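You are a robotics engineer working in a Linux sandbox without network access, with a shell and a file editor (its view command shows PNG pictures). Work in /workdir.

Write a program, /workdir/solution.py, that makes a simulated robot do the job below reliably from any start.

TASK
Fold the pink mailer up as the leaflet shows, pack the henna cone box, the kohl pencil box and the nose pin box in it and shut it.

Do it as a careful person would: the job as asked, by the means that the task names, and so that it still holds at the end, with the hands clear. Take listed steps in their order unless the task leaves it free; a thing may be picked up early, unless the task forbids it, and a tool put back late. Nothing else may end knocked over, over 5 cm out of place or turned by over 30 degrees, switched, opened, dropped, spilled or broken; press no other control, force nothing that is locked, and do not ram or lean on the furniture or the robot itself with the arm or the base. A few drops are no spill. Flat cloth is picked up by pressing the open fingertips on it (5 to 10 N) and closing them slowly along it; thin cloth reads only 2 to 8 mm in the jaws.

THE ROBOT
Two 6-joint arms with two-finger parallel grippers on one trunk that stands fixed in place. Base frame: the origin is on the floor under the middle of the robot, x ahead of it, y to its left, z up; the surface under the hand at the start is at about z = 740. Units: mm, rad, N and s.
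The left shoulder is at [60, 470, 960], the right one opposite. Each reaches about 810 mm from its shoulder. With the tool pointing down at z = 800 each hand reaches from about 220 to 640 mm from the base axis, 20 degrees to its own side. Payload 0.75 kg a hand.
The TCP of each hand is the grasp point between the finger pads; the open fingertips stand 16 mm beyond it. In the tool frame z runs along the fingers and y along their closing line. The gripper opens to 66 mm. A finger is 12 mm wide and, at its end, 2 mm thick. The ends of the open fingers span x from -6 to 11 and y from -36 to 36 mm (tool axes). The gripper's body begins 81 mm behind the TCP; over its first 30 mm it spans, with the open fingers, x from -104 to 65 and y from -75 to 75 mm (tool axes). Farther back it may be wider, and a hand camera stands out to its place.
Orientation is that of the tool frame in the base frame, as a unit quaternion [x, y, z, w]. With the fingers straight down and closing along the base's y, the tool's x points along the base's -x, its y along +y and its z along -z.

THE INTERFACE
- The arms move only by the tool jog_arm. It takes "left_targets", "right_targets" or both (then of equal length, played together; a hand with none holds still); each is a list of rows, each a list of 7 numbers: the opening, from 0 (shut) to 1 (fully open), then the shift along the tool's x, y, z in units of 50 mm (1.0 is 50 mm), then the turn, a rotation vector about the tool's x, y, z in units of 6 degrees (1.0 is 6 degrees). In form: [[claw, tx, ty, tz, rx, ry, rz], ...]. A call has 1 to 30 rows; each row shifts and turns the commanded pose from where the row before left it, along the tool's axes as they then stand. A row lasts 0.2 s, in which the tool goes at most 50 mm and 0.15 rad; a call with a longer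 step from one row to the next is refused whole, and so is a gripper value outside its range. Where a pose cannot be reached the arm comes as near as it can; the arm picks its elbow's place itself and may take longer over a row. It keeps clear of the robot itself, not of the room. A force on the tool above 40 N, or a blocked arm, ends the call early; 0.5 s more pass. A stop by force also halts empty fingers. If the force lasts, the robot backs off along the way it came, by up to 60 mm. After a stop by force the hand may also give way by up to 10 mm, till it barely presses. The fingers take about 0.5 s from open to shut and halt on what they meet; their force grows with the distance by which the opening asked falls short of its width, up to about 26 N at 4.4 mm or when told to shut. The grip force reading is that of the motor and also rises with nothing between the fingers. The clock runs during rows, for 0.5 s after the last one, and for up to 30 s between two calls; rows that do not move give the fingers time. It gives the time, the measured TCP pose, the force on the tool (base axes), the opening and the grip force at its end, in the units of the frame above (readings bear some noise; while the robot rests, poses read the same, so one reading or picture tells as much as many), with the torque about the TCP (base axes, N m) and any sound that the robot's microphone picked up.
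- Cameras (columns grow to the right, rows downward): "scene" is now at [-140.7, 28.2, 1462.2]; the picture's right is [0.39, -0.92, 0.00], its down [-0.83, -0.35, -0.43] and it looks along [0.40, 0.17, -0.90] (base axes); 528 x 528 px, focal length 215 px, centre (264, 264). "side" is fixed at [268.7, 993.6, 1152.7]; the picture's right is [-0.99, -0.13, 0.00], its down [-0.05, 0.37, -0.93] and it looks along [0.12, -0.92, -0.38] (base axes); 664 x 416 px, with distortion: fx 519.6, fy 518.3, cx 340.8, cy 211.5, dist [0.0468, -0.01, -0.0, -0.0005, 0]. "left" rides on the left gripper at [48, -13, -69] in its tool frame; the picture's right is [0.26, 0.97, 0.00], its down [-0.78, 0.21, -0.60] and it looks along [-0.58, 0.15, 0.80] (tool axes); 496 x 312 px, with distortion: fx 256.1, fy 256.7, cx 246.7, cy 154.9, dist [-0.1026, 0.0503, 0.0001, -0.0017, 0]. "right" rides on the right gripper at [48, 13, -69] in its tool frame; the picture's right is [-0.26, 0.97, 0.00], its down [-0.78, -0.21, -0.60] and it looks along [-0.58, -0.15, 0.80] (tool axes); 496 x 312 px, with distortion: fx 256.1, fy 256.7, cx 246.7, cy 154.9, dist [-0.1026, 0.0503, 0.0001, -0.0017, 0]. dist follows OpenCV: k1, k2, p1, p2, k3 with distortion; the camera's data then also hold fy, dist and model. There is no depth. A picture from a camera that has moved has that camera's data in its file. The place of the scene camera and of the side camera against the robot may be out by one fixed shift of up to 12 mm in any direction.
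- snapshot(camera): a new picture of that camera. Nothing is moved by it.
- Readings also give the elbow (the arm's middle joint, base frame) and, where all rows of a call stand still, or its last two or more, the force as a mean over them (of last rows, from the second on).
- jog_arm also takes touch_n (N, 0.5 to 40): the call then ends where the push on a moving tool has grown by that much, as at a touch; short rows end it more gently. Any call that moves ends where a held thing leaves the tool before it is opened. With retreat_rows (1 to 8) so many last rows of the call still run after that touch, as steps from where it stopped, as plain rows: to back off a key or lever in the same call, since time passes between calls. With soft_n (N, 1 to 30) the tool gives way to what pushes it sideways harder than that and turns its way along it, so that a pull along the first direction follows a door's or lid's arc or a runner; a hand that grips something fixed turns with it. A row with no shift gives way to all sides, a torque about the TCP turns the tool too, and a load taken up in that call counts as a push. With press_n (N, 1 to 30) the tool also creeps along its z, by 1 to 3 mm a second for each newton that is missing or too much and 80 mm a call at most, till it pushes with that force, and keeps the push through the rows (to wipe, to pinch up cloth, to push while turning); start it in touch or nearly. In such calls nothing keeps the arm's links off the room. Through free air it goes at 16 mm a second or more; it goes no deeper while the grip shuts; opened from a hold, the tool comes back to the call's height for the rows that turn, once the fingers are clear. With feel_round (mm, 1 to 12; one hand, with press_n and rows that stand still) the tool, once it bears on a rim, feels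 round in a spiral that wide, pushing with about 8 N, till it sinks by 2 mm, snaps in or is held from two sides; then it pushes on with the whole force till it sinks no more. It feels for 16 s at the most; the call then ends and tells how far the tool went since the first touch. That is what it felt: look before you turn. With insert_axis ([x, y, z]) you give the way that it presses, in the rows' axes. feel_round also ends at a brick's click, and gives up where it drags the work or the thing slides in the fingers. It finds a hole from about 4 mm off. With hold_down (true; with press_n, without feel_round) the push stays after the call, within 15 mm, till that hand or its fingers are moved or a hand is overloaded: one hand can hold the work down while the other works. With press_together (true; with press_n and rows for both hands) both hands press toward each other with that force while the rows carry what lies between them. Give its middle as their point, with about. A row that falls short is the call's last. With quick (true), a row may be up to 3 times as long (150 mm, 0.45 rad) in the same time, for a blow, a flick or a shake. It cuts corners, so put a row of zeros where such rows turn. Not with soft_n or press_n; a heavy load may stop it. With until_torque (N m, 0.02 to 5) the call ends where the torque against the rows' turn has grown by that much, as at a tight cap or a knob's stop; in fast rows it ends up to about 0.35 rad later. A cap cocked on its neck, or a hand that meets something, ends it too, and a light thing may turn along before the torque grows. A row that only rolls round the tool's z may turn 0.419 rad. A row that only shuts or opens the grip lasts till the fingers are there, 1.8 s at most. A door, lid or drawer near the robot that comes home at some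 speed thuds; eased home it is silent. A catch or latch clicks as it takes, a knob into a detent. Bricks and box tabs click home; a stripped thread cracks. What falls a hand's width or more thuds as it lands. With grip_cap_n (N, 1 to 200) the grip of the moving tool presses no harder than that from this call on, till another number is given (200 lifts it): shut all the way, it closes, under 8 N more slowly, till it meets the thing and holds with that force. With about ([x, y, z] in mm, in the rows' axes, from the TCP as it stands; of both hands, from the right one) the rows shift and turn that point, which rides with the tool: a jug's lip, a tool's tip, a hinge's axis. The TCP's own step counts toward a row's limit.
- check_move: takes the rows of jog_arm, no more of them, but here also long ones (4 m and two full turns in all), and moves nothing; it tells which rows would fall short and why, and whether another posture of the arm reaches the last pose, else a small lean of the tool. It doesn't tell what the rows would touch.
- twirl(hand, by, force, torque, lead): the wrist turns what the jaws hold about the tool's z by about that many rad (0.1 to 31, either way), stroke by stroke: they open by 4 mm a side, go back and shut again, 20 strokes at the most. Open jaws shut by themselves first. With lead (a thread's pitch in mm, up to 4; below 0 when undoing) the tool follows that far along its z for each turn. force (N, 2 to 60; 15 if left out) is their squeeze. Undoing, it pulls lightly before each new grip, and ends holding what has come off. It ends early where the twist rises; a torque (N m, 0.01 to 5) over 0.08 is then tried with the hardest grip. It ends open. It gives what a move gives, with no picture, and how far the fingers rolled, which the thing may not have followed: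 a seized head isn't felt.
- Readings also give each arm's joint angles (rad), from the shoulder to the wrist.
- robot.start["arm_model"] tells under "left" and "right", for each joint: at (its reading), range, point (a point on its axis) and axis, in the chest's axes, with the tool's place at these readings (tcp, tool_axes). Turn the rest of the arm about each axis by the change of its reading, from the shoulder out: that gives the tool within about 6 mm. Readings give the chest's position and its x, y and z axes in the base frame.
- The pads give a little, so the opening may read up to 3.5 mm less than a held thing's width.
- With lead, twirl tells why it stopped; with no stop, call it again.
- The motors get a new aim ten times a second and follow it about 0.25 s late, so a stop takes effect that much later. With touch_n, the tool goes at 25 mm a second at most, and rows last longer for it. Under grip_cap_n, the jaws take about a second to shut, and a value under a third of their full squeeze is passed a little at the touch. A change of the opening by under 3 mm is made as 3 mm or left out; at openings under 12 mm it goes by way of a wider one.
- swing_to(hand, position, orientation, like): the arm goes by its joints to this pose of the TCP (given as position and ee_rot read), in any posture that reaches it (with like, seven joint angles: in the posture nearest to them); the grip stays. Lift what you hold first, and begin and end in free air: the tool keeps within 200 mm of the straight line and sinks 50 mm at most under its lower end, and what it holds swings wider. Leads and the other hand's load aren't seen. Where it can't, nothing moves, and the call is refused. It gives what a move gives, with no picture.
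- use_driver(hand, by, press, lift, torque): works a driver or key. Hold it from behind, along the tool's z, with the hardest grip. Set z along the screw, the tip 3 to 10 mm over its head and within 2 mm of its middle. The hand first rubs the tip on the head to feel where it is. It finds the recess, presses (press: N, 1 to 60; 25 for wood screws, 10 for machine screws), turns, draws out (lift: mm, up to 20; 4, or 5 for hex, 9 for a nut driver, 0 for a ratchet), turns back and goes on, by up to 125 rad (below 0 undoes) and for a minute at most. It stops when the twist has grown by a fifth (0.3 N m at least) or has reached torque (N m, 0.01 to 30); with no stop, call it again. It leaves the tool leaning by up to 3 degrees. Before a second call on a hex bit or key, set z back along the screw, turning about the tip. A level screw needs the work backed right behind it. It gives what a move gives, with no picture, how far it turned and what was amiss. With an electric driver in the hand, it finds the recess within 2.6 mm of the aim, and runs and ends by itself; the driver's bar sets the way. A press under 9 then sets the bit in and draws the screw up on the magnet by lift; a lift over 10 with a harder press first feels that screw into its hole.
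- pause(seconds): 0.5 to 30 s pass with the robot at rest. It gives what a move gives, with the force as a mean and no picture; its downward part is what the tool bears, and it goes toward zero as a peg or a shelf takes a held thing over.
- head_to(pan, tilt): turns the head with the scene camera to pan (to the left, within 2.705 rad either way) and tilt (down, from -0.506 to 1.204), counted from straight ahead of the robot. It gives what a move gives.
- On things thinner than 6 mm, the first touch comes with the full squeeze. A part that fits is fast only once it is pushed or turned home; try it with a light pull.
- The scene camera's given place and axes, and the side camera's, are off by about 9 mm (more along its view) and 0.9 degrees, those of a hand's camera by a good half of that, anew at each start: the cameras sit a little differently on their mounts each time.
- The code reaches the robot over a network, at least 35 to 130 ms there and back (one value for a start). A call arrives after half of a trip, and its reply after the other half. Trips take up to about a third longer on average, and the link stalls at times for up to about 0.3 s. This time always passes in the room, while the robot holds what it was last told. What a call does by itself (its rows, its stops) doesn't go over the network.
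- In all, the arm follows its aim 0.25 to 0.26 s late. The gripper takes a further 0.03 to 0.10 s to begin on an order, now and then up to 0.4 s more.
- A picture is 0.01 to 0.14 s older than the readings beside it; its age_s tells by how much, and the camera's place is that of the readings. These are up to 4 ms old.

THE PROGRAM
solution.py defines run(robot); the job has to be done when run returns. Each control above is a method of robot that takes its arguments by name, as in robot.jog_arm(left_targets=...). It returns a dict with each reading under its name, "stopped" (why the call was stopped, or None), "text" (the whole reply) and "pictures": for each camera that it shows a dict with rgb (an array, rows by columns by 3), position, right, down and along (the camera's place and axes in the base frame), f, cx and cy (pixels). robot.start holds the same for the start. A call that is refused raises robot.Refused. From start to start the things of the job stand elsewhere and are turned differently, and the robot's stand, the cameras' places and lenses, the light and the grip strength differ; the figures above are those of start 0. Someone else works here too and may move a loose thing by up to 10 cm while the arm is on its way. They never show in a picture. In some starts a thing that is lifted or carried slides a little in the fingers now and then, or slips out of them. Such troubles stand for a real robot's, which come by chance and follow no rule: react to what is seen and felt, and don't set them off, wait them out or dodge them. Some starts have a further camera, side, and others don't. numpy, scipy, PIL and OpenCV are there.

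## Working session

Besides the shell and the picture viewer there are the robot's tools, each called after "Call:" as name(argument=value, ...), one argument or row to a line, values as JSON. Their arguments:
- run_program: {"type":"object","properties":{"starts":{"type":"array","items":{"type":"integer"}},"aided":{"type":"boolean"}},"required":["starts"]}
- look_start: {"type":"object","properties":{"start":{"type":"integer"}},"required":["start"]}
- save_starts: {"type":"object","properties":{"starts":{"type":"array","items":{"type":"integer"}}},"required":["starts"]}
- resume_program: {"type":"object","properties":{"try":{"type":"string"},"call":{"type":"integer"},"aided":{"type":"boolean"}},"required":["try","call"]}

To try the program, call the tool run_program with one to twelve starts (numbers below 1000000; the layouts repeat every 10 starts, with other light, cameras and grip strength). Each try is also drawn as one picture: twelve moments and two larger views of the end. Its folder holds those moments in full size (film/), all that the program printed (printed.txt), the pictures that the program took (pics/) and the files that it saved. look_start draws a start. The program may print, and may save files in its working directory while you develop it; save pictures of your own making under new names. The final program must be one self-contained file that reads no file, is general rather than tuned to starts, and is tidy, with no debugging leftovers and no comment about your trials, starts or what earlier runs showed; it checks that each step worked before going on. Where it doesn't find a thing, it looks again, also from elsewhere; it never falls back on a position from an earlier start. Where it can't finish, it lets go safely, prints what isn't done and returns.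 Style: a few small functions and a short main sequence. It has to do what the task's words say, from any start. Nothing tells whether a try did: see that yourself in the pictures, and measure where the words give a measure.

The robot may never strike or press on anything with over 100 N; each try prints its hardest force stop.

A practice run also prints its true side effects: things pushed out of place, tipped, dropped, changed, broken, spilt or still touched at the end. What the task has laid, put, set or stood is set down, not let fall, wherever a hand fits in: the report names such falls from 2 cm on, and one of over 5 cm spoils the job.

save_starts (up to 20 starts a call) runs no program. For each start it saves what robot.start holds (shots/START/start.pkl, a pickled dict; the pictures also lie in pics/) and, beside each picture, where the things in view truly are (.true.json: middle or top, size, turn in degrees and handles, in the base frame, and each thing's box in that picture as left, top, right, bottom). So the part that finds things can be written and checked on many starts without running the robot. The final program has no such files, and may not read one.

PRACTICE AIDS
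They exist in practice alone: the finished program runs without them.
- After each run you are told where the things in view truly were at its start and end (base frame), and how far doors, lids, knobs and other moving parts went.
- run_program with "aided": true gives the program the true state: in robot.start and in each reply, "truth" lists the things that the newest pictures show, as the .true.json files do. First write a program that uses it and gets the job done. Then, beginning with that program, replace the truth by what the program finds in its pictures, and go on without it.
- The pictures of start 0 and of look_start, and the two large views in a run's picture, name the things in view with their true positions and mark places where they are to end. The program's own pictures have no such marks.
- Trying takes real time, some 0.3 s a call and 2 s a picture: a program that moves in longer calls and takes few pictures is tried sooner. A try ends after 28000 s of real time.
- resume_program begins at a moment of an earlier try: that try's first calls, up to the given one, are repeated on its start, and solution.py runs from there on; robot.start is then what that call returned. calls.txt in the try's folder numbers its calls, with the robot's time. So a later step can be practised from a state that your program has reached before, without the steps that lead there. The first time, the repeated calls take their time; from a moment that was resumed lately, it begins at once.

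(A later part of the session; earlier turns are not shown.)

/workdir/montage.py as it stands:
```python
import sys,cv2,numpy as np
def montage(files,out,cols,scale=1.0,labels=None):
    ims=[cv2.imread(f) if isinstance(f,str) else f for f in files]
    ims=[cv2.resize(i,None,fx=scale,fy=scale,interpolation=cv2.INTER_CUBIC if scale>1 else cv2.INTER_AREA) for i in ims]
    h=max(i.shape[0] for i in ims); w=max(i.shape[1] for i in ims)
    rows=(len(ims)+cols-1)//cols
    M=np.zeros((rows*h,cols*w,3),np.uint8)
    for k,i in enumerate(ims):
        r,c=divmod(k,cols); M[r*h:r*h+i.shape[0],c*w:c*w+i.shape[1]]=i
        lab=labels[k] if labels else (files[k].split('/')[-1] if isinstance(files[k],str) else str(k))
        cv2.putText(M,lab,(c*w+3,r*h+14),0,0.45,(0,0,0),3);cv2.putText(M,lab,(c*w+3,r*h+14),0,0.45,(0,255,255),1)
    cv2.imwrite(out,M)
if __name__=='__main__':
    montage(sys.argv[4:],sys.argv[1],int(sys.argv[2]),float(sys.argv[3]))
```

View /workdir/v/a.png

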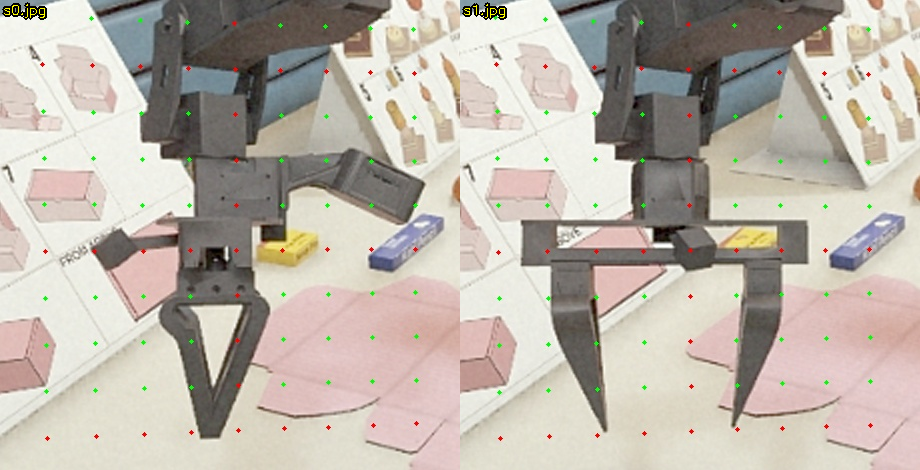

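```bash
cd /workdir && wc -l core.py dev.py && cat core.py
```

```text
  572 core.py
   68 dev.py
  640 total
import itertools

import cv2
import numpy as np
from scipy.ndimage import map_coordinates
from scipy.optimize import least_squares
from scipy.spatial.transform import Rotation

TABLE = 740.0
CARD = 3.0
JAW = 66.0
TIP = np.array([3.7, 0.0, 16.0])        # middle of the fingertips in the tool frame
SIDE = {'left': 1, 'right': -1}


class Failed(Exception):
    """A step could not be done."""


# ---------------------------------------------------------------- geometry

def unit(a):
    return np.asarray(a, float) / np.linalg.norm(a)


def spin(vector):
    return cv2.Rodrigues(np.asarray(vector, float))[0]


def turn(axis, degrees):
    return spin(unit(axis) * np.radians(degrees))


def rotvec(R):
    return Rotation.from_matrix(R).as_rotvec()


def frame(R=np.eye(3), p=(0, 0, 0)):
    T = np.eye(4)
    T[:3, :3], T[:3, 3] = R, p
    return T


def flat(x, y, yaw, z=TABLE):
    return frame(turn((0, 0, 1), yaw), (x, y, z))


def carry(T, points):
    return np.asarray(points, float) @ T[:3, :3].T + T[:3, 3]


def nudge(T, x):
    """T shifted by x[:3] and turned by x[3:] (mm at an arm of 200 mm)."""
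    return frame(spin(x[3:6] / 200) @ T[:3, :3], T[:3, 3] + x[:3])


def squared(columns):
    U, _, V = np.linalg.svd(np.array(columns, float).T)
    return U @ V


def between(A, B, t):
    R = spin(rotvec(B[:3, :3] @ A[:3, :3].T) * t) @ A[:3, :3]
    return frame(R, A[:3, 3] * (1 - t) + B[:3, 3] * t)


def apart(A, B):
    return np.linalg.norm(A[:3, 3] - B[:3, 3]), np.linalg.norm(rotvec(A[:3, :3] @ B[:3, :3].T))


# ---------------------------------------------------------------- arms

class Arm:
    """One arm: its kinematics, its measured faults and the state of its command."""
    JOINTS = [0, 1, 3, 4, 5, 6]
    LAG = np.array([[-2.5, -5.5, -13, -3, -5.5, -2], [2.5, 0, 2.5, 3, 4.5, 2]]) / 1000
    STIFFNESS = np.array([110, 300, 330, 80, 160, 15]) * 1000.0

    def __init__(self, name, start):
        model, chest = start['arm_model'][name], np.array([0, 0, 960.0])
        self.name, self.side = name, SIDE[name]
        self.zero = np.array(model['at'])[self.JOINTS]
        self.range = np.array(model['range'])[self.JOINTS]
        self.pivots = np.array(model['point'])[self.JOINTS] + chest
        self.axes = np.array([unit(a) for a in np.array(model['axis'])[self.JOINTS]])
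        self.rest = frame(squared(model['tool_axes']), model['tcp'] + chest)
        self.offset = np.zeros(6)           # true joint angles less their readings
        self.mount = None                   # the camera in the tool frame
        self.command = self.zero.copy()     # joint angles last commanded
        self.goal = self.zero.copy()        # joint readings last aimed at
        self.sense = np.zeros(6)            # way in which each joint last moved
        self.load = np.zeros(6)             # what is commanded on top, to push
        self.lag = self.LAG.copy()          # how far each joint trails, going back and going on
        self.run = np.zeros(6)              # how far each joint has gone since it last turned back
        self.opening = JAW
        self.read(start)

    def read(self, reply):
        self.q = np.array(reply[self.name + '_joint angles'])[self.JOINTS]
        self.gap = reply[self.name + '_finger_gap']
        self.force = np.array(reply[self.name + '_wrist_force'])

    def forward(self, q):
        """Tool frame and Jacobian at these joint angles."""
        R, t, axes, pivots = np.eye(3), np.zeros(3), [], []
        for axis, pivot, angle in zip(self.axes, self.pivots, q - self.zero):
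            axes.append(R @ axis)
            pivots.append(R @ pivot + t)
            R = R @ spin(axis * angle)
            t = pivots[-1] - R @ pivot
        T = frame(R, t) @ self.rest
        return T, np.vstack([np.cross(axes, T[:3, 3] - pivots).T, 200 * np.transpose(axes)])

    def tool(self, q):
        return self.forward(q + self.offset)[0]

    def tip(self, q=None):
        """True frame of the fingertips."""
        return self.tool(self.q if q is None else q) @ frame(p=TIP)

    def solve(self, tip, q, anew=False):
        """Joint readings near q that bring the fingertips to this frame, or None.

        With anew, the wrist may take another posture than the one that q leads to."""
        want, q = tip @ frame(p=-TIP), q + self.offset
        for _ in range(80):
            T, J = self.forward(q)
            miss = np.r_[want[:3, 3] - T[:3, 3], 200 * rotvec(want[:3, :3] @ T[:3, :3].T)]
            if np.linalg.norm(miss) < 0.02:
                break
            step = np.linalg.solve(J.T @ J + 9 * np.eye(6), J.T @ miss)
            q = q + step * min(1, 0.3 / np.abs(step).max())
        else:
            return None
        if anew:
            if q[4] < 0:
                q = q * [1, 1, 1, 1, -1, 1] + [0, 0, 0, np.pi, 0, np.pi]
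            q = (q + np.pi) % (2 * np.pi) - np.pi
        q = q - self.offset
        low = self.range[:, 0] + [0.05, 0.05, 0.25, 0.05, 0.05, 0.05]
        return q if np.all((q > low) & (q < self.range[:, 1] - 0.05)) else None

    def swing(self, tip):
        """Joint readings, one set a row, that lead to this frame by an even turn of all joints."""
        end = self.solve(tip, self.goal, anew=True)
        if end is None:
            raise Failed(f'the {self.name} hand cannot reach {tip[:3, 3].round()}')
        count = int(np.max(np.abs(end - self.goal) / [0.06, 0.06, 0.07, 0.1, 0.1, 0.12])) + 1
        return [self.goal + (end - self.goal) * k / count for k in range(1, count + 1)]

    def follow(self, tip):
        q = self.solve(tip, self.goal)
        if q is None:
            raise Failed(f'the {self.name} hand cannot reach {tip[:3, 3].round()}')
        return q

    def pressing(self, tip, force, point=None):
        """The frame to aim at so that the fingers, held up at this frame, push with that force."""
        q = self.follow(tip)
        tool, J = self.forward(q + self.offset)
        lever = (tip[:3, 3] if point is None else point) - tool[:3, 3]
        return self.tip(q + J.T @ np.r_[force, np.cross(lever, force) / 200] / self.STIFFNESS)

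    def finely(self, q, point, target):
        """Joint readings near q that bring a point of the fingers to the target by the waist and wrist alone."""
        q, light = q.copy(), [0, 3, 4]
        for _ in range(8):
            tool, J = self.forward(q + self.offset)
            here = carry(tool, TIP + point)
            J = (J[:3] + np.cross(J[3:].T, here - tool[:3, 3]).T / 200)[:, light]
            q[light] += np.linalg.solve(J.T @ J + 100 * np.eye(3), J.T @ (target - here))
        return q

    def bend(self, q, point, force):
        """How far the joints give when a point of the fingers pushes with that force."""
        tool, J = self.forward(q + self.offset)
        return J.T @ np.r_[force, np.cross(tool[:3, :3] @ (TIP + point), force) / 200] / self.STIFFNESS

    def aim(self, q):
        """Command the joints to q, with their friction and sag allowed for; gives the tool's step."""
        step = np.where(np.abs(q - self.goal) > 3e-4, q - self.goal, 0)
        self.run = np.where(step * self.sense < 0, 0, self.run) + np.abs(step)
        self.sense = np.where(step, np.sign(step), self.sense)
        self.goal = self.goal + step
        wrist = carry(self.forward(self.goal)[0], (0, 0, -200)) - self.pivots[1]
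        back, on = self.lag - np.outer([1, 0], [0, 8.8e-5 * np.hypot(*wrist[:2]), 0, 0, 0, 0])
        before = self.forward(self.command)[0]
        self.command = self.goal + (on + back) / 2 + self.sense * (on - back) / 2 + self.load
        return before, self.forward(self.command)[0]

    def rows(self, before, after, count):
        rows = []
        for k in range(count):
            step = np.linalg.inv(between(before, after, k / count)) @ between(before, after, (k + 1) / count)
            rows.append([self.opening / JAW, *step[:3, 3] / 50, *rotvec(step[:3, :3]) / np.radians(6)])
        return np.array(rows).tolist()

    def learn(self):
        """After a move through free air, take what the joints lack of their goal as lag."""
        for lag, sense in zip(self.lag, (-1, 1)):
            lag += 0.25 * np.clip(self.goal - self.q, -0.006, 0.006) * (self.sense == sense) * (self.run > 0.02)
        self.run[:] = 0

    def trim(self):
        """Set the command to make up for what the joints lack of their goal."""
        miss = self.goal - self.q
        self.load = self.load + np.where(miss * self.sense > 0, miss, 0)
        self.sense = np.where(np.abs(miss) > 0.002, np.sign(miss), self.sense)

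    def lose_command(self):
        """After a stop, the command lies where the arm has got to."""
        self.command, self.goal, self.sense = self.q.copy(), self.q.copy(), np.zeros(6)


class Rig:
    """The robot with its two arms."""

    def __init__(self, robot):
        self.robot = robot
        self.left, self.right = self.arms = [Arm(name, robot.start) for name in SIDE]
        self.heard = ''

    def play(self, rows, **options):
        count = max(len(r) for r in rows.values())
        for arm in rows:
            rows[arm] = rows[arm] + [[arm.opening / JAW] + [0] * 6] * (count - len(rows[arm]))
        for k in range(0, count, 30):
            reply = self.robot.jog_arm(**{arm.name + '_targets': r[k:k + 30] for arm, r in rows.items()}, **options)
            for arm in self.arms:
                arm.read(reply)
            self.reply = reply
            short = [arm for arm in rows if f'{arm.name} hand out of reach' in reply['text']]
            if reply['stopped'] or short:
                for arm in rows:
                    arm.lose_command()
                raise Failed(f"a move was cut short: {reply['stopped'] or [l for l in reply['text'].splitlines() if 'reach' in l]}")

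    def step(self, rows, goals, pace=48):
        """Add the rows that take the arms to these joint angles together, by pace mm a row at most."""
        steps = {arm: arm.aim(q) for arm, q in goals.items()}
        count = int(max(max(length / pace, angle / 0.14) for length, angle in (apart(*s) for s in steps.values()))) + 1
        for arm, step in steps.items():
            rows.setdefault(arm, []).extend(arm.rows(*step, count))

    def move(self, ways, pace=30, free=True, exact=False):
        """Take the arms through their lists of fingertip frames together, by pace mm a row."""
        rows, here = {}, {arm: arm.tip(arm.goal) for arm in ways}
        for arm in ways:
            arm.load = np.zeros(6)
        for k in range(max(len(way) for way in ways.values())):
            there = {arm: way[min(k, len(way) - 1)] for arm, way in ways.items()}
            spans = [apart(here[arm], there[arm]) for arm in ways]
            count = int(max(max(length / pace, angle / min(0.1, pace / 100)) for length, angle in spans)) + 1
            for t in np.arange(1, count + 1) / count:
                self.step(rows, {arm: arm.follow(between(here[arm], there[arm], t)) for arm in ways}, min(48, 1.5 * pace))
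            here = there
        self.play(rows)
        for arm in ways if free else ():
            arm.learn()
        for _ in range(2 if exact else 0):
            off, rows = [arm for arm in ways if apart(arm.tip(), here[arm])[0] > 1.2], {}
            for arm in off:
                arm.trim()
                self.step(rows, {arm: arm.goal})
            if off:
                self.play(rows)

    def jump(self, arm, tip):
        """Swing the arm to this frame; its command is then known exactly."""
        q = arm.solve(tip, arm.goal, anew=True)
        tool = arm.forward(q)[0]
        arm.read(self.robot.swing_to(hand=arm.name, position=tool[:3, 3].tolist(), like=np.insert(q, 2, 0).tolist(),
                                     orientation=Rotation.from_matrix(tool[:3, :3]).as_quat().tolist()))
        arm.lose_command()
        arm.command = q

    def creep(self, ways, pace=2):
        """Lead a point of each arm's fingers through (place, force) pairs while the stiff joints rest."""
        rows = {}
        for arm in ways:
            arm.goal[1:3], arm.sense[1:3] = arm.q[1:3], 0
        for k in range(max(len(way) for _, way in ways.values())):
            goals = {}
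            for arm, (point, way) in ways.items():
                place, force = way[min(k, len(way) - 1)]
                goals[arm] = arm.finely(arm.goal, point, place)
                arm.load = arm.bend(goals[arm], point, force)
            self.step(rows, goals, pace)
        self.play(rows)

    def swing(self, tips):
        """Take each arm to its frame through free air, by its joints."""
        rows = {}
        for arm, tip in tips.items():
            for q in arm.swing(tip):
                self.step(rows, {arm: q})
        self.play(rows)
        for arm in tips:
            arm.learn()

    def grip(self, openings, rows=4, **options):
        for arm, opening in openings.items():
            arm.opening = opening
        self.play({arm: [[arm.opening / JAW] + [0] * 6] * rows for arm in openings}, **options)

    def look(self, camera):
        return Picture(self.robot.snapshot(camera=camera)['pictures'][camera])


def hand(p, point=(0, 0, -1), camera=(-1, 0, 0)):
    """Fingertip frame at p, pointing that way, with the camera towards that side."""
    z = unit(point)
    y = unit(np.cross(z, camera))
    return frame(np.array([np.cross(y, z), y, z]).T, p)


# ---------------------------------------------------------------- pictures

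class Picture:
    def __init__(self, data):
        self.data = data
        self.rgb = data['rgb'].astype(np.float32)
        self.place = frame(squared([data['right'], data['down'], data['along']]), data['position'])
        self.light = self.rgb.mean(2)
        self.pink = self.rgb @ np.float32([1, -1.6, 0.6]) / (self.rgb.sum(2) + 30)

    def pixels(self, camera, points):
        """Where points show in the picture, for a camera in that frame; NaN out of view."""
        seen = (np.asarray(points, float) - camera[:3, 3]) @ camera[:3, :3]
        xy = seen[..., :2] / np.maximum(seen[..., 2:], 1e-3)
        xy[np.linalg.norm(xy, axis=-1) > 2.2] = np.nan
        x, y, d = xy[..., 0], xy[..., 1], self.data
        k1, k2, p1, p2, k3 = d.get('dist', np.zeros(5))
        r2 = x * x + y * y
        s = 1 + r2 * (k1 + r2 * (k2 + r2 * k3))
        return np.stack([d['f'] * (x * s + 2 * p1 * x * y + p2 * (r2 + 2 * x * x)) + d['cx'],
                         d.get('fy', d['f']) * (y * s + p1 * (r2 + 2 * y * y) + 2 * p2 * x * y) + d['cy']], -1)

    def normals(self, camera, points, along, outward):
        """Pixels of edge points, and the picture's directions across the edges, outwards."""
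        at = self.pixels(camera, points)
        tangent = self.pixels(camera, points + 0.5 * along) - at
        normal = tangent[:, ::-1] * [1, -1] / (np.linalg.norm(tangent, axis=1, keepdims=True) + 1e-9)
        return at, normal * np.sign(((self.pixels(camera, points + outward) - at) * normal).sum(1))[:, None]


def sample(image, pixels):
    at = np.nan_to_num(pixels, nan=-9) - 0.5
    return map_coordinates(image, [at[..., 1], at[..., 0]], order=1, cval=np.nan)


def steps_across(image, at, normal, reach, width, valid=None):
    """Place and size of the largest fall of the image along each normal."""
    t = np.arange(-reach - width, reach + width + 0.01, 0.5)
    line, k = at[:, None] + t[:, None] * normal[:, None], int(4 * width)
    values = sample(image, line)
    if valid is not None:
        values[~(sample(valid, line) > 0.5)] = np.nan
    fall = np.nan_to_num(values[:, :-k] - values[:, k:])
    best, size = fall.argmax(1), fall.max(1)
    weight = np.clip(fall - 0.6 * size[:, None], 0, None) * (np.abs(np.arange(fall.shape[1]) - best[:, None]) <= k)
    shift = (weight * t[k // 2:-k // 2]).sum(1) / (weight.sum(1) + 1e-9)
    return at + shift[:, None] * normal, np.where((best > 0) & (best < fall.shape[1] - 1), size, 0)


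def finger_edges(gap):
    """Points, directions and outward sides of the fingers' outline, in the tool frame."""
    edges = []
    for s in (1, -1):
        for d in np.linspace(3, 38, 12):
            far, near = np.array([-0.358, s * 0.098, -1]), np.array([0.208, s * 0.416, -1])
            edges.append([(-0.88, s * gap / 2, 16) + d * far, far, (-3, 0, 0)])
            edges.append([(8.71, s * (gap / 2 + 2.71), 16) + d * near, near, (0, 3 * s, 0)])
        edges += [[(x, s * gap / 2, 16), (1, 0, 0), (0, 0, 3)] for x in np.linspace(1, 6.7, 6)]
    return np.array(edges, float).transpose(1, 0, 2)


def find_mount(pictures, nominal, gap):
    """The camera's frame on the hand, from the outline of the open fingers."""
    picture, edges = pictures[0], finger_edges(gap)
    dark = -np.max([p.light for p in pictures], axis=0)
    soft = cv2.GaussianBlur(np.clip(dark, -110, -60), (0, 0), 2)
    shifts = np.array(list(itertools.product(np.arange(-15, 15.1, 1.5), repeat=3)))
    at, normal = picture.pixels(nominal, edges[0] - shifts[:, None]), picture.normals(nominal, *edges)[1]
    score = np.nansum(sample(soft, at - 4 * normal) - sample(soft, at + 4 * normal), axis=1)
    x = np.r_[shifts[score.argmax()], 0, 0, 0]
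    for reach in (8, 4, 2, 2):
        at, normal = picture.normals(nudge(nominal, x), *edges)
        found, size = steps_across(dark, at, normal, reach, 1.5)
        x = least_squares(lambda x: np.r_[
            ((picture.pixels(nudge(nominal, x), edges[0]) - found) * normal).sum(1)[size > 30] / 0.3,
            x[:3] / 5, x[3:] / 1.2], x, loss='soft_l1').x
    return nudge(nominal, x)


# ---------------------------------------------------------------- the flat blank

HALF_OUTLINE = np.array([
    (285, 0), (285, 67.6), (278.9, 75.3), (269.7, 81.9), (229, 82.3), (229, 87.5), (222, 88), (203.7, 140.6),
    (170.6, 140.8), (164.6, 138.6), (143.3, 123.3), (128.2, 106.9), (123.1, 91.7), (117.7, 94.8), (116, 122.5),
    (101.9, 147.7), (60, 147.7), (58.1, 146), (58.1, 161), (54.1, 163), (51, 230), (40, 230), (38, 232.5),
    (21, 232.5), (19, 230), (-19, 230), (-21, 232.5), (-38, 232.5), (-40, 230), (-51, 230), (-54.1, 163),
    (-58.1, 161), (-58.1, 146), (-60, 147.7), (-101.9, 147.7), (-116, 122.5), (-117.7, 94.8), (-119.6, 94),
    (-119.6, 10), (-110, 5)])
OUTLINE = np.r_[HALF_OUTLINE, HALF_OUTLINE[:0:-1] * [1, -1]]


def outline_edges(polygon, spacing=5):
    edges = []
    for a, b in zip(polygon, np.roll(polygon, -1, 0)):
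        count, d = int(np.linalg.norm(b - a) / spacing), unit(b - a)
        if count > 1 and min(abs(a[1]), abs(b[1])) < 232:
            edges += [[(*(a + (b - a) * k / count), CARD), (*d, 0), (d[1], -d[0], 0)] for k in range(1, count)]
    return np.array(edges).transpose(1, 0, 2)


def plan_view(picture, camera, image, z, step=4):
    """The image as seen from above on the level z, and the place of each of its cells."""
    x, y = np.meshgrid(np.arange(100, 800, step), np.arange(-620, 680, step), indexing='ij')
    places = np.stack([x, y, np.full(x.shape, z)], -1).astype(float)
    return sample(image, picture.pixels(camera, places)), places


def spot_blank(picture):
    """Rough frame of the flat blank in a picture of the scene camera."""
    red, green, blue = picture.rgb.transpose(2, 0, 1)
    bare = np.nanmedian(plan_view(picture, picture.place, np.where(picture.light > 120, picture.pink, np.nan), TABLE)[0])
    pink = (picture.pink > bare + 0.03) & (blue > 0.5 * red) & (green > 0.45 * red) & (picture.light > 80)
    evidence = np.where(pink, 1, np.where(picture.light > 110, -1, 0)).astype(np.float32)
    view, places = plan_view(picture, picture.place, evidence, TABLE + CARD)
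    view, best = np.nan_to_num(view), (0, None)
    for yaw in range(-180, 180, 3):
        shape = np.zeros((161, 161), np.float32)
        corners = OUTLINE @ turn((0, 0, 1), yaw)[:2, :2].T / 4 + 80
        cv2.fillPoly(shape, [np.round(corners[:, ::-1]).astype(np.int32)], 1)
        score = cv2.filter2D(view, -1, shape, borderType=cv2.BORDER_CONSTANT) / shape.sum()
        if score.max() > best[0]:
            best = score.max(), flat(*places.reshape(-1, 3)[score.argmax(), :2], yaw)
    return best[1] if best[0] > 0.45 else None


def blank_edges(picture, camera, reach):
    """Points of the blank's outline, their pixels and normals, for a camera in the blank's frame."""
    points, along, outward = outline_edges(OUTLINE)
    points[((camera[:3, 3] - points) * outward).sum(1) > 0, 2] = CARD / 2
    at, normal = picture.normals(camera, points, along, outward)
    lit = cv2.blur(picture.rgb.max(2), (5, 5)) > 0.4 * np.percentile(picture.rgb.max(2), 80)
    found, size = steps_across(picture.pink, at, normal, reach, 2, lit.astype(np.float32))
    good = size > 0.04
    return points[good], found[good], normal[good]


def misses(picture, camera, points, found, normal):
    return np.nan_to_num(((picture.pixels(camera, points) - found) * normal).sum(1))


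def fit_view(picture, camera):
    """Edges of the blank in a hand's picture, starting from a rough camera frame."""
    best = None
    for first in (36, 24, 14):
        fitted = camera
        for reach in (first, 14, 8, 5, 3):
            edges = blank_edges(picture, fitted, reach)
            x = least_squares(lambda x: np.r_[misses(picture, nudge(fitted, x), *edges), 0.05 * x],
                              np.zeros(6), loss='cauchy', f_scale=reach / 5, max_nfev=15).x
            fitted = nudge(fitted, x)
        close = np.abs(misses(picture, fitted, *edges)) < 0.7
        if best is None or close.sum() > len(best[0]):
            best = [e[close] for e in edges]
    return best


def calibrate(views, blank):
    """Fit the blank's frame and the joint offsets of both arms to (arm, joints, picture) views."""
    edges = [fit_view(picture, np.linalg.inv(blank) @ arm.tool(q) @ arm.mount) for arm, q, picture in views]
    arms = list(dict.fromkeys(view[0] for view in views))

    def placed(x):
        return nudge(blank, np.r_[x[:2], 0, 0, 0, x[2]])

    def residuals(x):
        own, out = dict(zip(arms, x[3:].reshape(-1, 12))), [x[:3] / 20]
        for (arm, q, picture), seen in zip(views, edges):
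            tool = arm.forward(q + own[arm][:6] / 200)[0]
            camera = np.linalg.inv(placed(x)) @ tool @ nudge(arm.mount, own[arm][6:])
            out.append(misses(picture, camera, *seen) / 3)
        return np.concatenate(out + [own[arm] / [3, 3, 3, 8, 8, 8, 0.4, 0.4, 0.4, 1, 1, 1] for arm in arms])

    fit = least_squares(residuals, np.zeros(3 + 12 * len(arms)), loss='soft_l1', f_scale=0.5, max_nfev=30)
    for arm, own in zip(arms, fit.x[3:].reshape(-1, 12)):
        arm.offset, arm.mount = own[:6] / 200, nudge(arm.mount, own[6:])
    return placed(fit.x)


def park(rig, arm):
    return hand((330, arm.side * 330, 980), camera=(-1, 0, 0))


def reachable(arm, tip):
    """The frame, drawn in towards the shoulder as far as is needed."""
    inward = unit([60 - tip[0, 3], 470 * arm.side - tip[1, 3], 0])
    for shift in range(0, 300, 15):
        moved = frame(tip[:3, :3], tip[:3, 3] + shift * inward)
        if arm.solve(moved, arm.goal, anew=True) is not None:
            return moved
    raise Failed('no view of the mailer is within reach')


def survey(rig):
    """Find the flat blank, and calibrate both arms and their cameras on it."""
    for arm in rig.arms:
        rig.jump(arm, park(rig, arm))
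    rig.robot.head_to(pan=0.0, tilt=1.0)
    blank = spot_blank(rig.look('scene'))
    if blank is None:
        raise Failed('the mailer is not to be seen')
    views = []
    for arm in rig.arms:
        s, own = arm.side, []
        for p, point, camera in (((70, 90 * s, 210), (-0.3, -0.2 * s, -1), (-1, 0, 0)),
                                 ((-20, 170 * s, 130), (0, -1.0 * s, -1), (-1, 0, 0)),
                                 ((30, 130 * s, 110), (0.4, -0.8 * s, -1), (0, 0, 1)),
                                 ((20, 120 * s, 110), (0, 0, -1), (-0.3, s, 0)),
                                 ((0, 100 * s, 140), (0.4, 0, -1), (-1, 0, 0))):
            tip = hand(carry(blank, p), point, camera)
            rig.swing({arm: reachable(arm, tip)})
            picture = rig.look(arm.name)
            own.append((arm, arm.q, picture))
        mounts = [np.linalg.inv(arm.tool(q)) @ picture.place for _, q, picture in own]
        nominal = frame(squared(np.mean(mounts, 0)[:3, :3].T), np.mean(mounts, 0)[:3, 3])
        arm.mount = find_mount([view[2] for view in own], nominal, JAW)
        views += own
        rig.swing({arm: park(rig, arm)})
    return calibrate(views, blank)


# ---------------------------------------------------------------- the mailer as it folds

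def mailer_panels():
    """Name: (parent, point on the hinge, axis, outline on the flat blank)."""
    def strip(u0, u1, v):
        return [(u0, -v), (u1, -v), (u1, v), (u0, v)]
    panels = {'base': (None, (0, 0), (1, 0), strip(-56.5, 56.5, 98.3)),
              'front': ('base', (-56.5, 0), (0, 1), strip(-119.6, -56.5, 94.9)),
              'back': ('base', (56.5, 0), (0, -1), strip(56.5, 119.6, 94.9)),
              'lid': ('back', (119.6, 0), (0, -1), strip(119.6, 229.2, 87.5)),
              'flap': ('lid', (229.2, 0), (0, -1), [(229.2, -82.3), (269.7, -81.9), (285, -67.6), (285, 67.6),
                                                    (269.7, 81.9), (229.2, 82.3)])}
    ear = np.array([(60, 94.9), (117.7, 94.9), (116, 122.5), (101.9, 147.7), (60, 147.7)])
    for name, parent, v, outline in (
            ('outer', 'base', 98.3, [(-58.1, 98.3), (58.1, 98.3), (58.1, 161.4), (-58.1, 161.4)]),
            ('top', 'outer', 161.4, [(-55, 161.4), (55, 161.4), (54, 168), (-54, 168)]),
            ('inner', 'top', 168, [(-54, 168), (54, 168), (51, 230.2), (-51, 230.2)]),
            ('front ear', 'front', 94.9, (ear * [-1, 1])[::-1]), ('back ear', 'back', 94.9, ear),
            ('wing', 'lid', 86.9, [(123.1, 86.9), (222, 86.9), (203.7, 140.6), (170.6, 140.8), (143.3, 123.3),
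                                   (128.2, 106.9)])):
        for s in (1, -1):
            panels[name, s] = (parent if parent in panels else (parent, s), (0, s * v), (s, 0),
                               (np.array(outline) * [1, s])[::s])
    return panels


PANELS = mailer_panels()


def folded(name, angles):
    """The frame that takes a panel from the flat blank to its place at these hinge angles."""
    parent, pivot, axis, _ = PANELS[name]
    if parent is None:
        return np.eye(4)
    R, pivot = turn((*axis, 0), angles.get(name, 0)), np.array([*pivot, CARD / 2])
    return folded(parent, angles) @ frame(R, pivot - R @ pivot)
```

```bash
cd /workdir && cat dev.py && cat runs/020_start16/solution.py && cat show.py && ls runs shots/0 shots/0/pics
```

```text
from core import *
import pickle
np.set_printoptions(precision=1,suppress=True,linewidth=200)
SHORT={'left':'L','right':'R','front':'F','back':'B','ear':'e','wall':'','outer':'o','inner':'i','top':'t','lid':'lid','wing':'w','tuck':'','flap':'flap'}
N=[0]
def state(rig,tag='',cams=('side',),show=True):
    T={};N[0]+=1
    for c in cams:
        r=rig.robot.snapshot(camera=c)
        for t in r.get('truth',[]): T[t['name']]=t
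        cv2.imwrite(f's{N[0]:03d}_{tag}_{c}.jpg',r['pictures'][c]['rgb'][:,:,::-1])
    A={''.join(SHORT[w] for w in n.split()[2:]):round(t['now']) for n,t in T.items() if 'now' in t and n.startswith('pink')}
    m=T.get('pink mailer',{})
    if show: print(N[0],tag,m.get('centre'),m.get('yaw'),m.get('tilt'),{k:v for k,v in sorted(A.items()) if v},'zero:',','.join(k for k,v in sorted(A.items()) if not v))
    return A,T
def where(rig,B,arm): return carry(np.linalg.inv(B),arm.tip()[:3,3])
def save(rig,**k):
    pickle.dump(({a.name:{n:v for n,v in a.__dict__.items()} for a in rig.arms},k),open('state.pkl','wb'))
def load(robot,path):
    rig=Rig.__new__(Rig);rig.robot=robot;rig.heard='';A,k=pickle.load(open(path,'rb'));rig.arms=[]
    for n in SIDE:
        a=Arm.__new__(Arm);a.load=np.zeros(6);a.lag=Arm.LAG.copy();a.run=np.zeros(6);a.__dict__.update(A[n]);rig.arms.append(a)
    rig.left,rig.right=rig.arms
    return rig,k
def at(B,p,point=(0,0,-1),camera=(-1,0,0),finger=0,gap=JAW):
    T=B@hand(p,point,camera)
    return T@frame(p=(0,-finger*gap/2,0))
def ftip(B,arm,finger=0): return carry(np.linalg.inv(B)@arm.tip(),(0,finger*arm.gap/2,0))
def ang(rig,names,cam='side'):
    r=rig.robot.snapshot(camera=cam)
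    A={''.join(SHORT[w] for w in t['name'].split()[2:]):t['now'] for t in r.get('truth',[]) if 'now' in t and t['name'].startswith('pink')}
    return ' '.join(f'{n}={A.get(n)}' for n in names.split())
def tilt(deg,az):
    """pointing direction: deg from vertical towards azimuth az (deg from +u)"""
    return (np.sin(np.radians(deg))*np.cos(np.radians(az)),np.sin(np.radians(deg))*np.sin(np.radians(az)),-np.cos(np.radians(deg)))

TN={'front wall':'front','back wall':'back','lid':'lid','lid tuck flap':'flap','tuck flap':'flap'}
for w,s_ in (('left',1),('right',-1)):
    TN.update({f'{w} outer wall':('outer',s_),f'{w} wall top':('top',s_),f'{w} inner wall':('inner',s_),f'{w} front ear':('front ear',s_),f'{w} back ear':('back ear',s_),f'{w} lid wing':('wing',s_)})
def short(n): return n if isinstance(n,str) else 'LR'[n[1]<0]+''.join(w[0] for w in n[0].split())
def truth(rig,cams=('side',),tag=None):
    T={}
    for c in cams:
        r=rig.robot.snapshot(camera=c)
        for t in r.get('truth',[]): T[t['name']]=t
        if tag: N[0]+=1;cv2.imwrite(f's{N[0]:03d}_{tag}_{c}.jpg',r['pictures'][c]['rgb'][:,:,::-1])
    A={TN[n[12:]]:t['now'] for n,t in T.items() if 'now' in t and n.startswith('pink')}
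    P,Q=[],[]
    for n,t in T.items():
        if 'now' in t and n.startswith('pink'):
            k=TN[n[12:]];par,piv,ax,out=PANELS[k]
            if par=='base': P.append((*piv,1.5));Q.append(t['pivot'])
    m=T.get('pink mailer')
    B=None
    if len(P)>=3:
        P=np.array(P);Q=np.array(Q);f=least_squares(lambda x:(carry(flat(*x),P)-Q)[:,:2].ravel(),[*Q.mean(0)[:2],0]);B=flat(*f.x)
    rig.A,rig.T=A,T
    return B,A
def fmt(A,names=None): return ' '.join(f'{short(k)}={v:.0f}' for k,v in A.items() if (abs(v)>=0.6 if names is None else short(k) in names.split()))
def pose(B): return None if B is None else np.array([*B[:2,3],np.degrees(np.arctan2(B[1,0],B[0,0]))])

LOG=[]
_play=Rig.play
def _logged(self,rows,**o):
    _play(self,rows,**o)
    for a in rows: LOG.append((a.name,a.command.copy(),a.q.copy(),a.goal.copy(),a.sense.copy(),a.force.copy(),np.array(self.reply[a.name+'_wrist_torque']),a.forward(a.q)[1]))
    pickle.dump(LOG,open('log.pkl','wb'))
Rig.play=_logged
import sys; sys.path.insert(0,'/workdir')
from dev import *
def run(robot):
    rig,k=load(robot,'/workdir/runs/006_start16/state.pkl');L,R=rig.arms;B=k['B']
    for a in rig.arms: rig.jump(a,park(rig,a))
    cs=lambda a:(np.cos(np.radians(a)),np.sin(np.radians(a)))
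    def lift(H,M,r,names,cap=5,pace=3,top=54):
        # M: frame on the hinge, y outwards
        s=H.side
        sc=lambda v,w:at(M,(0,v,w),tilt(6,-90),(-s,0,0),finger=s)
        now=lambda:ftip(M,H,s).round(1).tolist()
        rig.grip({H:66},grip_cap_n=200)
        rig.swing({H:sc(r+3,70)});rig.move({H:[sc(r+3,7)]})
        for w in (1,0,-1,-2):
            rig.move({H:[sc(r+3,w)]},pace=2,free=False)
            if H.force[2]>4.5:break
        rig.grip({H:0},rows=3,grip_cap_n=cap);rig.move({H:[sc(r+3,2)]},pace=1.5,free=False);print(' on',now(),H.force,H.gap)
        arc=lambda a:sc(r*cs(a)[0]+6,2+r*cs(a)[1])
        for a0,a1 in ((0,9),(9,36),(36,top)):
            rig.move({H:[arc(a) for a in range(a0+3,a1+1,3)]},pace=pace if a0 else 1.5,free=False)
            print('  ',now(),H.force,H.gap,fmt(truth(rig,('side','scene'))[1],names))
        rig.grip({H:66},grip_cap_n=200);rig.move({H:[sc(r+10,r+15)]});print('rel',fmt(truth(rig,('side','scene'))[1],names))
    def pin(H):
        s=H.side
        pin=lambda w:at(B,(0,40*s,w),(0,-0.7*s,-1),(0,-s,0))
        rig.swing({H:pin(60)})
        rig.move({H:[pin(12)]},exact=True);rig.move({H:[pin(6),H.pressing(pin(6),(0,0,-20))]},pace=3,free=False);print('pin',ftip(B,H,1),ftip(B,H,-1),H.force)
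    pin(R)
    def fold(H,M,r,names,tops,t=50):
        sc=lambda v,w:at(M,(0,v,w),tilt(t,-90),(-H.side,0,0))
        arc=lambda a:sc(r*cs(a)[0]+4*cs(a)[1],2+r*cs(a)[1]-4*cs(a)[0]) if a>15 else sc(r,6)
        rig.grip({H:0});rig.move({H:[sc(r+35,60),sc(r+35,6),sc(r,6)]},pace=10,free=False);last=20
        for top in tops:
            rig.move({H:[arc(a) for a in [*range(last,top,10),top]]},pace=8,free=False)
            print(top,H.force,fmt(truth(rig,('side','scene'),tag='top')[1],names),end=' -> ')
            last=int(top*0.3)
            rig.move({H:[arc(a) for a in [*range(top,last,-10),last]]},pace=10,free=False);print(fmt(truth(rig,('side','scene'))[1],names))
        rig.move({H:[sc(r+35,30),sc(r+35,80)]})
    M=B@frame(p=(82,94.9,0))
    lift(L,M,52.8,'back Lbe');fold(L,M,36,'back Lbe',(75,90,110,130,150,170))
    M=B@frame(p=(0,168,0))
    lift(L,M,62.2,'Lo Lt Li')
    M=B@frame(turn((0,0,1),90),(-56.5,45,0))
    lift(L,M,63.1,'front')
    save(rig,B=B)
import sys,glob
from montage import montage
d=sorted(glob.glob('runs/*'))[-1] if len(sys.argv)<2 or sys.argv[1]=='-' else glob.glob(f'runs/{sys.argv[1]}*')[0]
pat=sys.argv[2] if len(sys.argv)>2 else 's*'
f=sorted(glob.glob(f'{d}/{pat}.jpg'))
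cols=int(sys.argv[3]) if len(sys.argv)>3 else 3
montage(f,'v/a.png',cols,float(sys.argv[4]) if len(sys.argv)>4 else 0.8);print(d,len(f))
runs:
002_start0
003_start0
004_start16
004_start3
005_start16
006_start16
007_start16
008_start16
009_start16
010_start16
011_start16
012_start16
013_start16
014_start16
015_start16
016_start16
017_start16
018_start16
019_start16
020_start16
021_start16

shots/0:
pics
start.pkl

shots/0/pics:
000_left.json
000_left.png
000_left.true.json
000_right.json
000_right.png
000_right.true.json
000_scene.json
000_scene.png
000_scene.true.json
000_side.json
000_side.png
000_side.true.json
```

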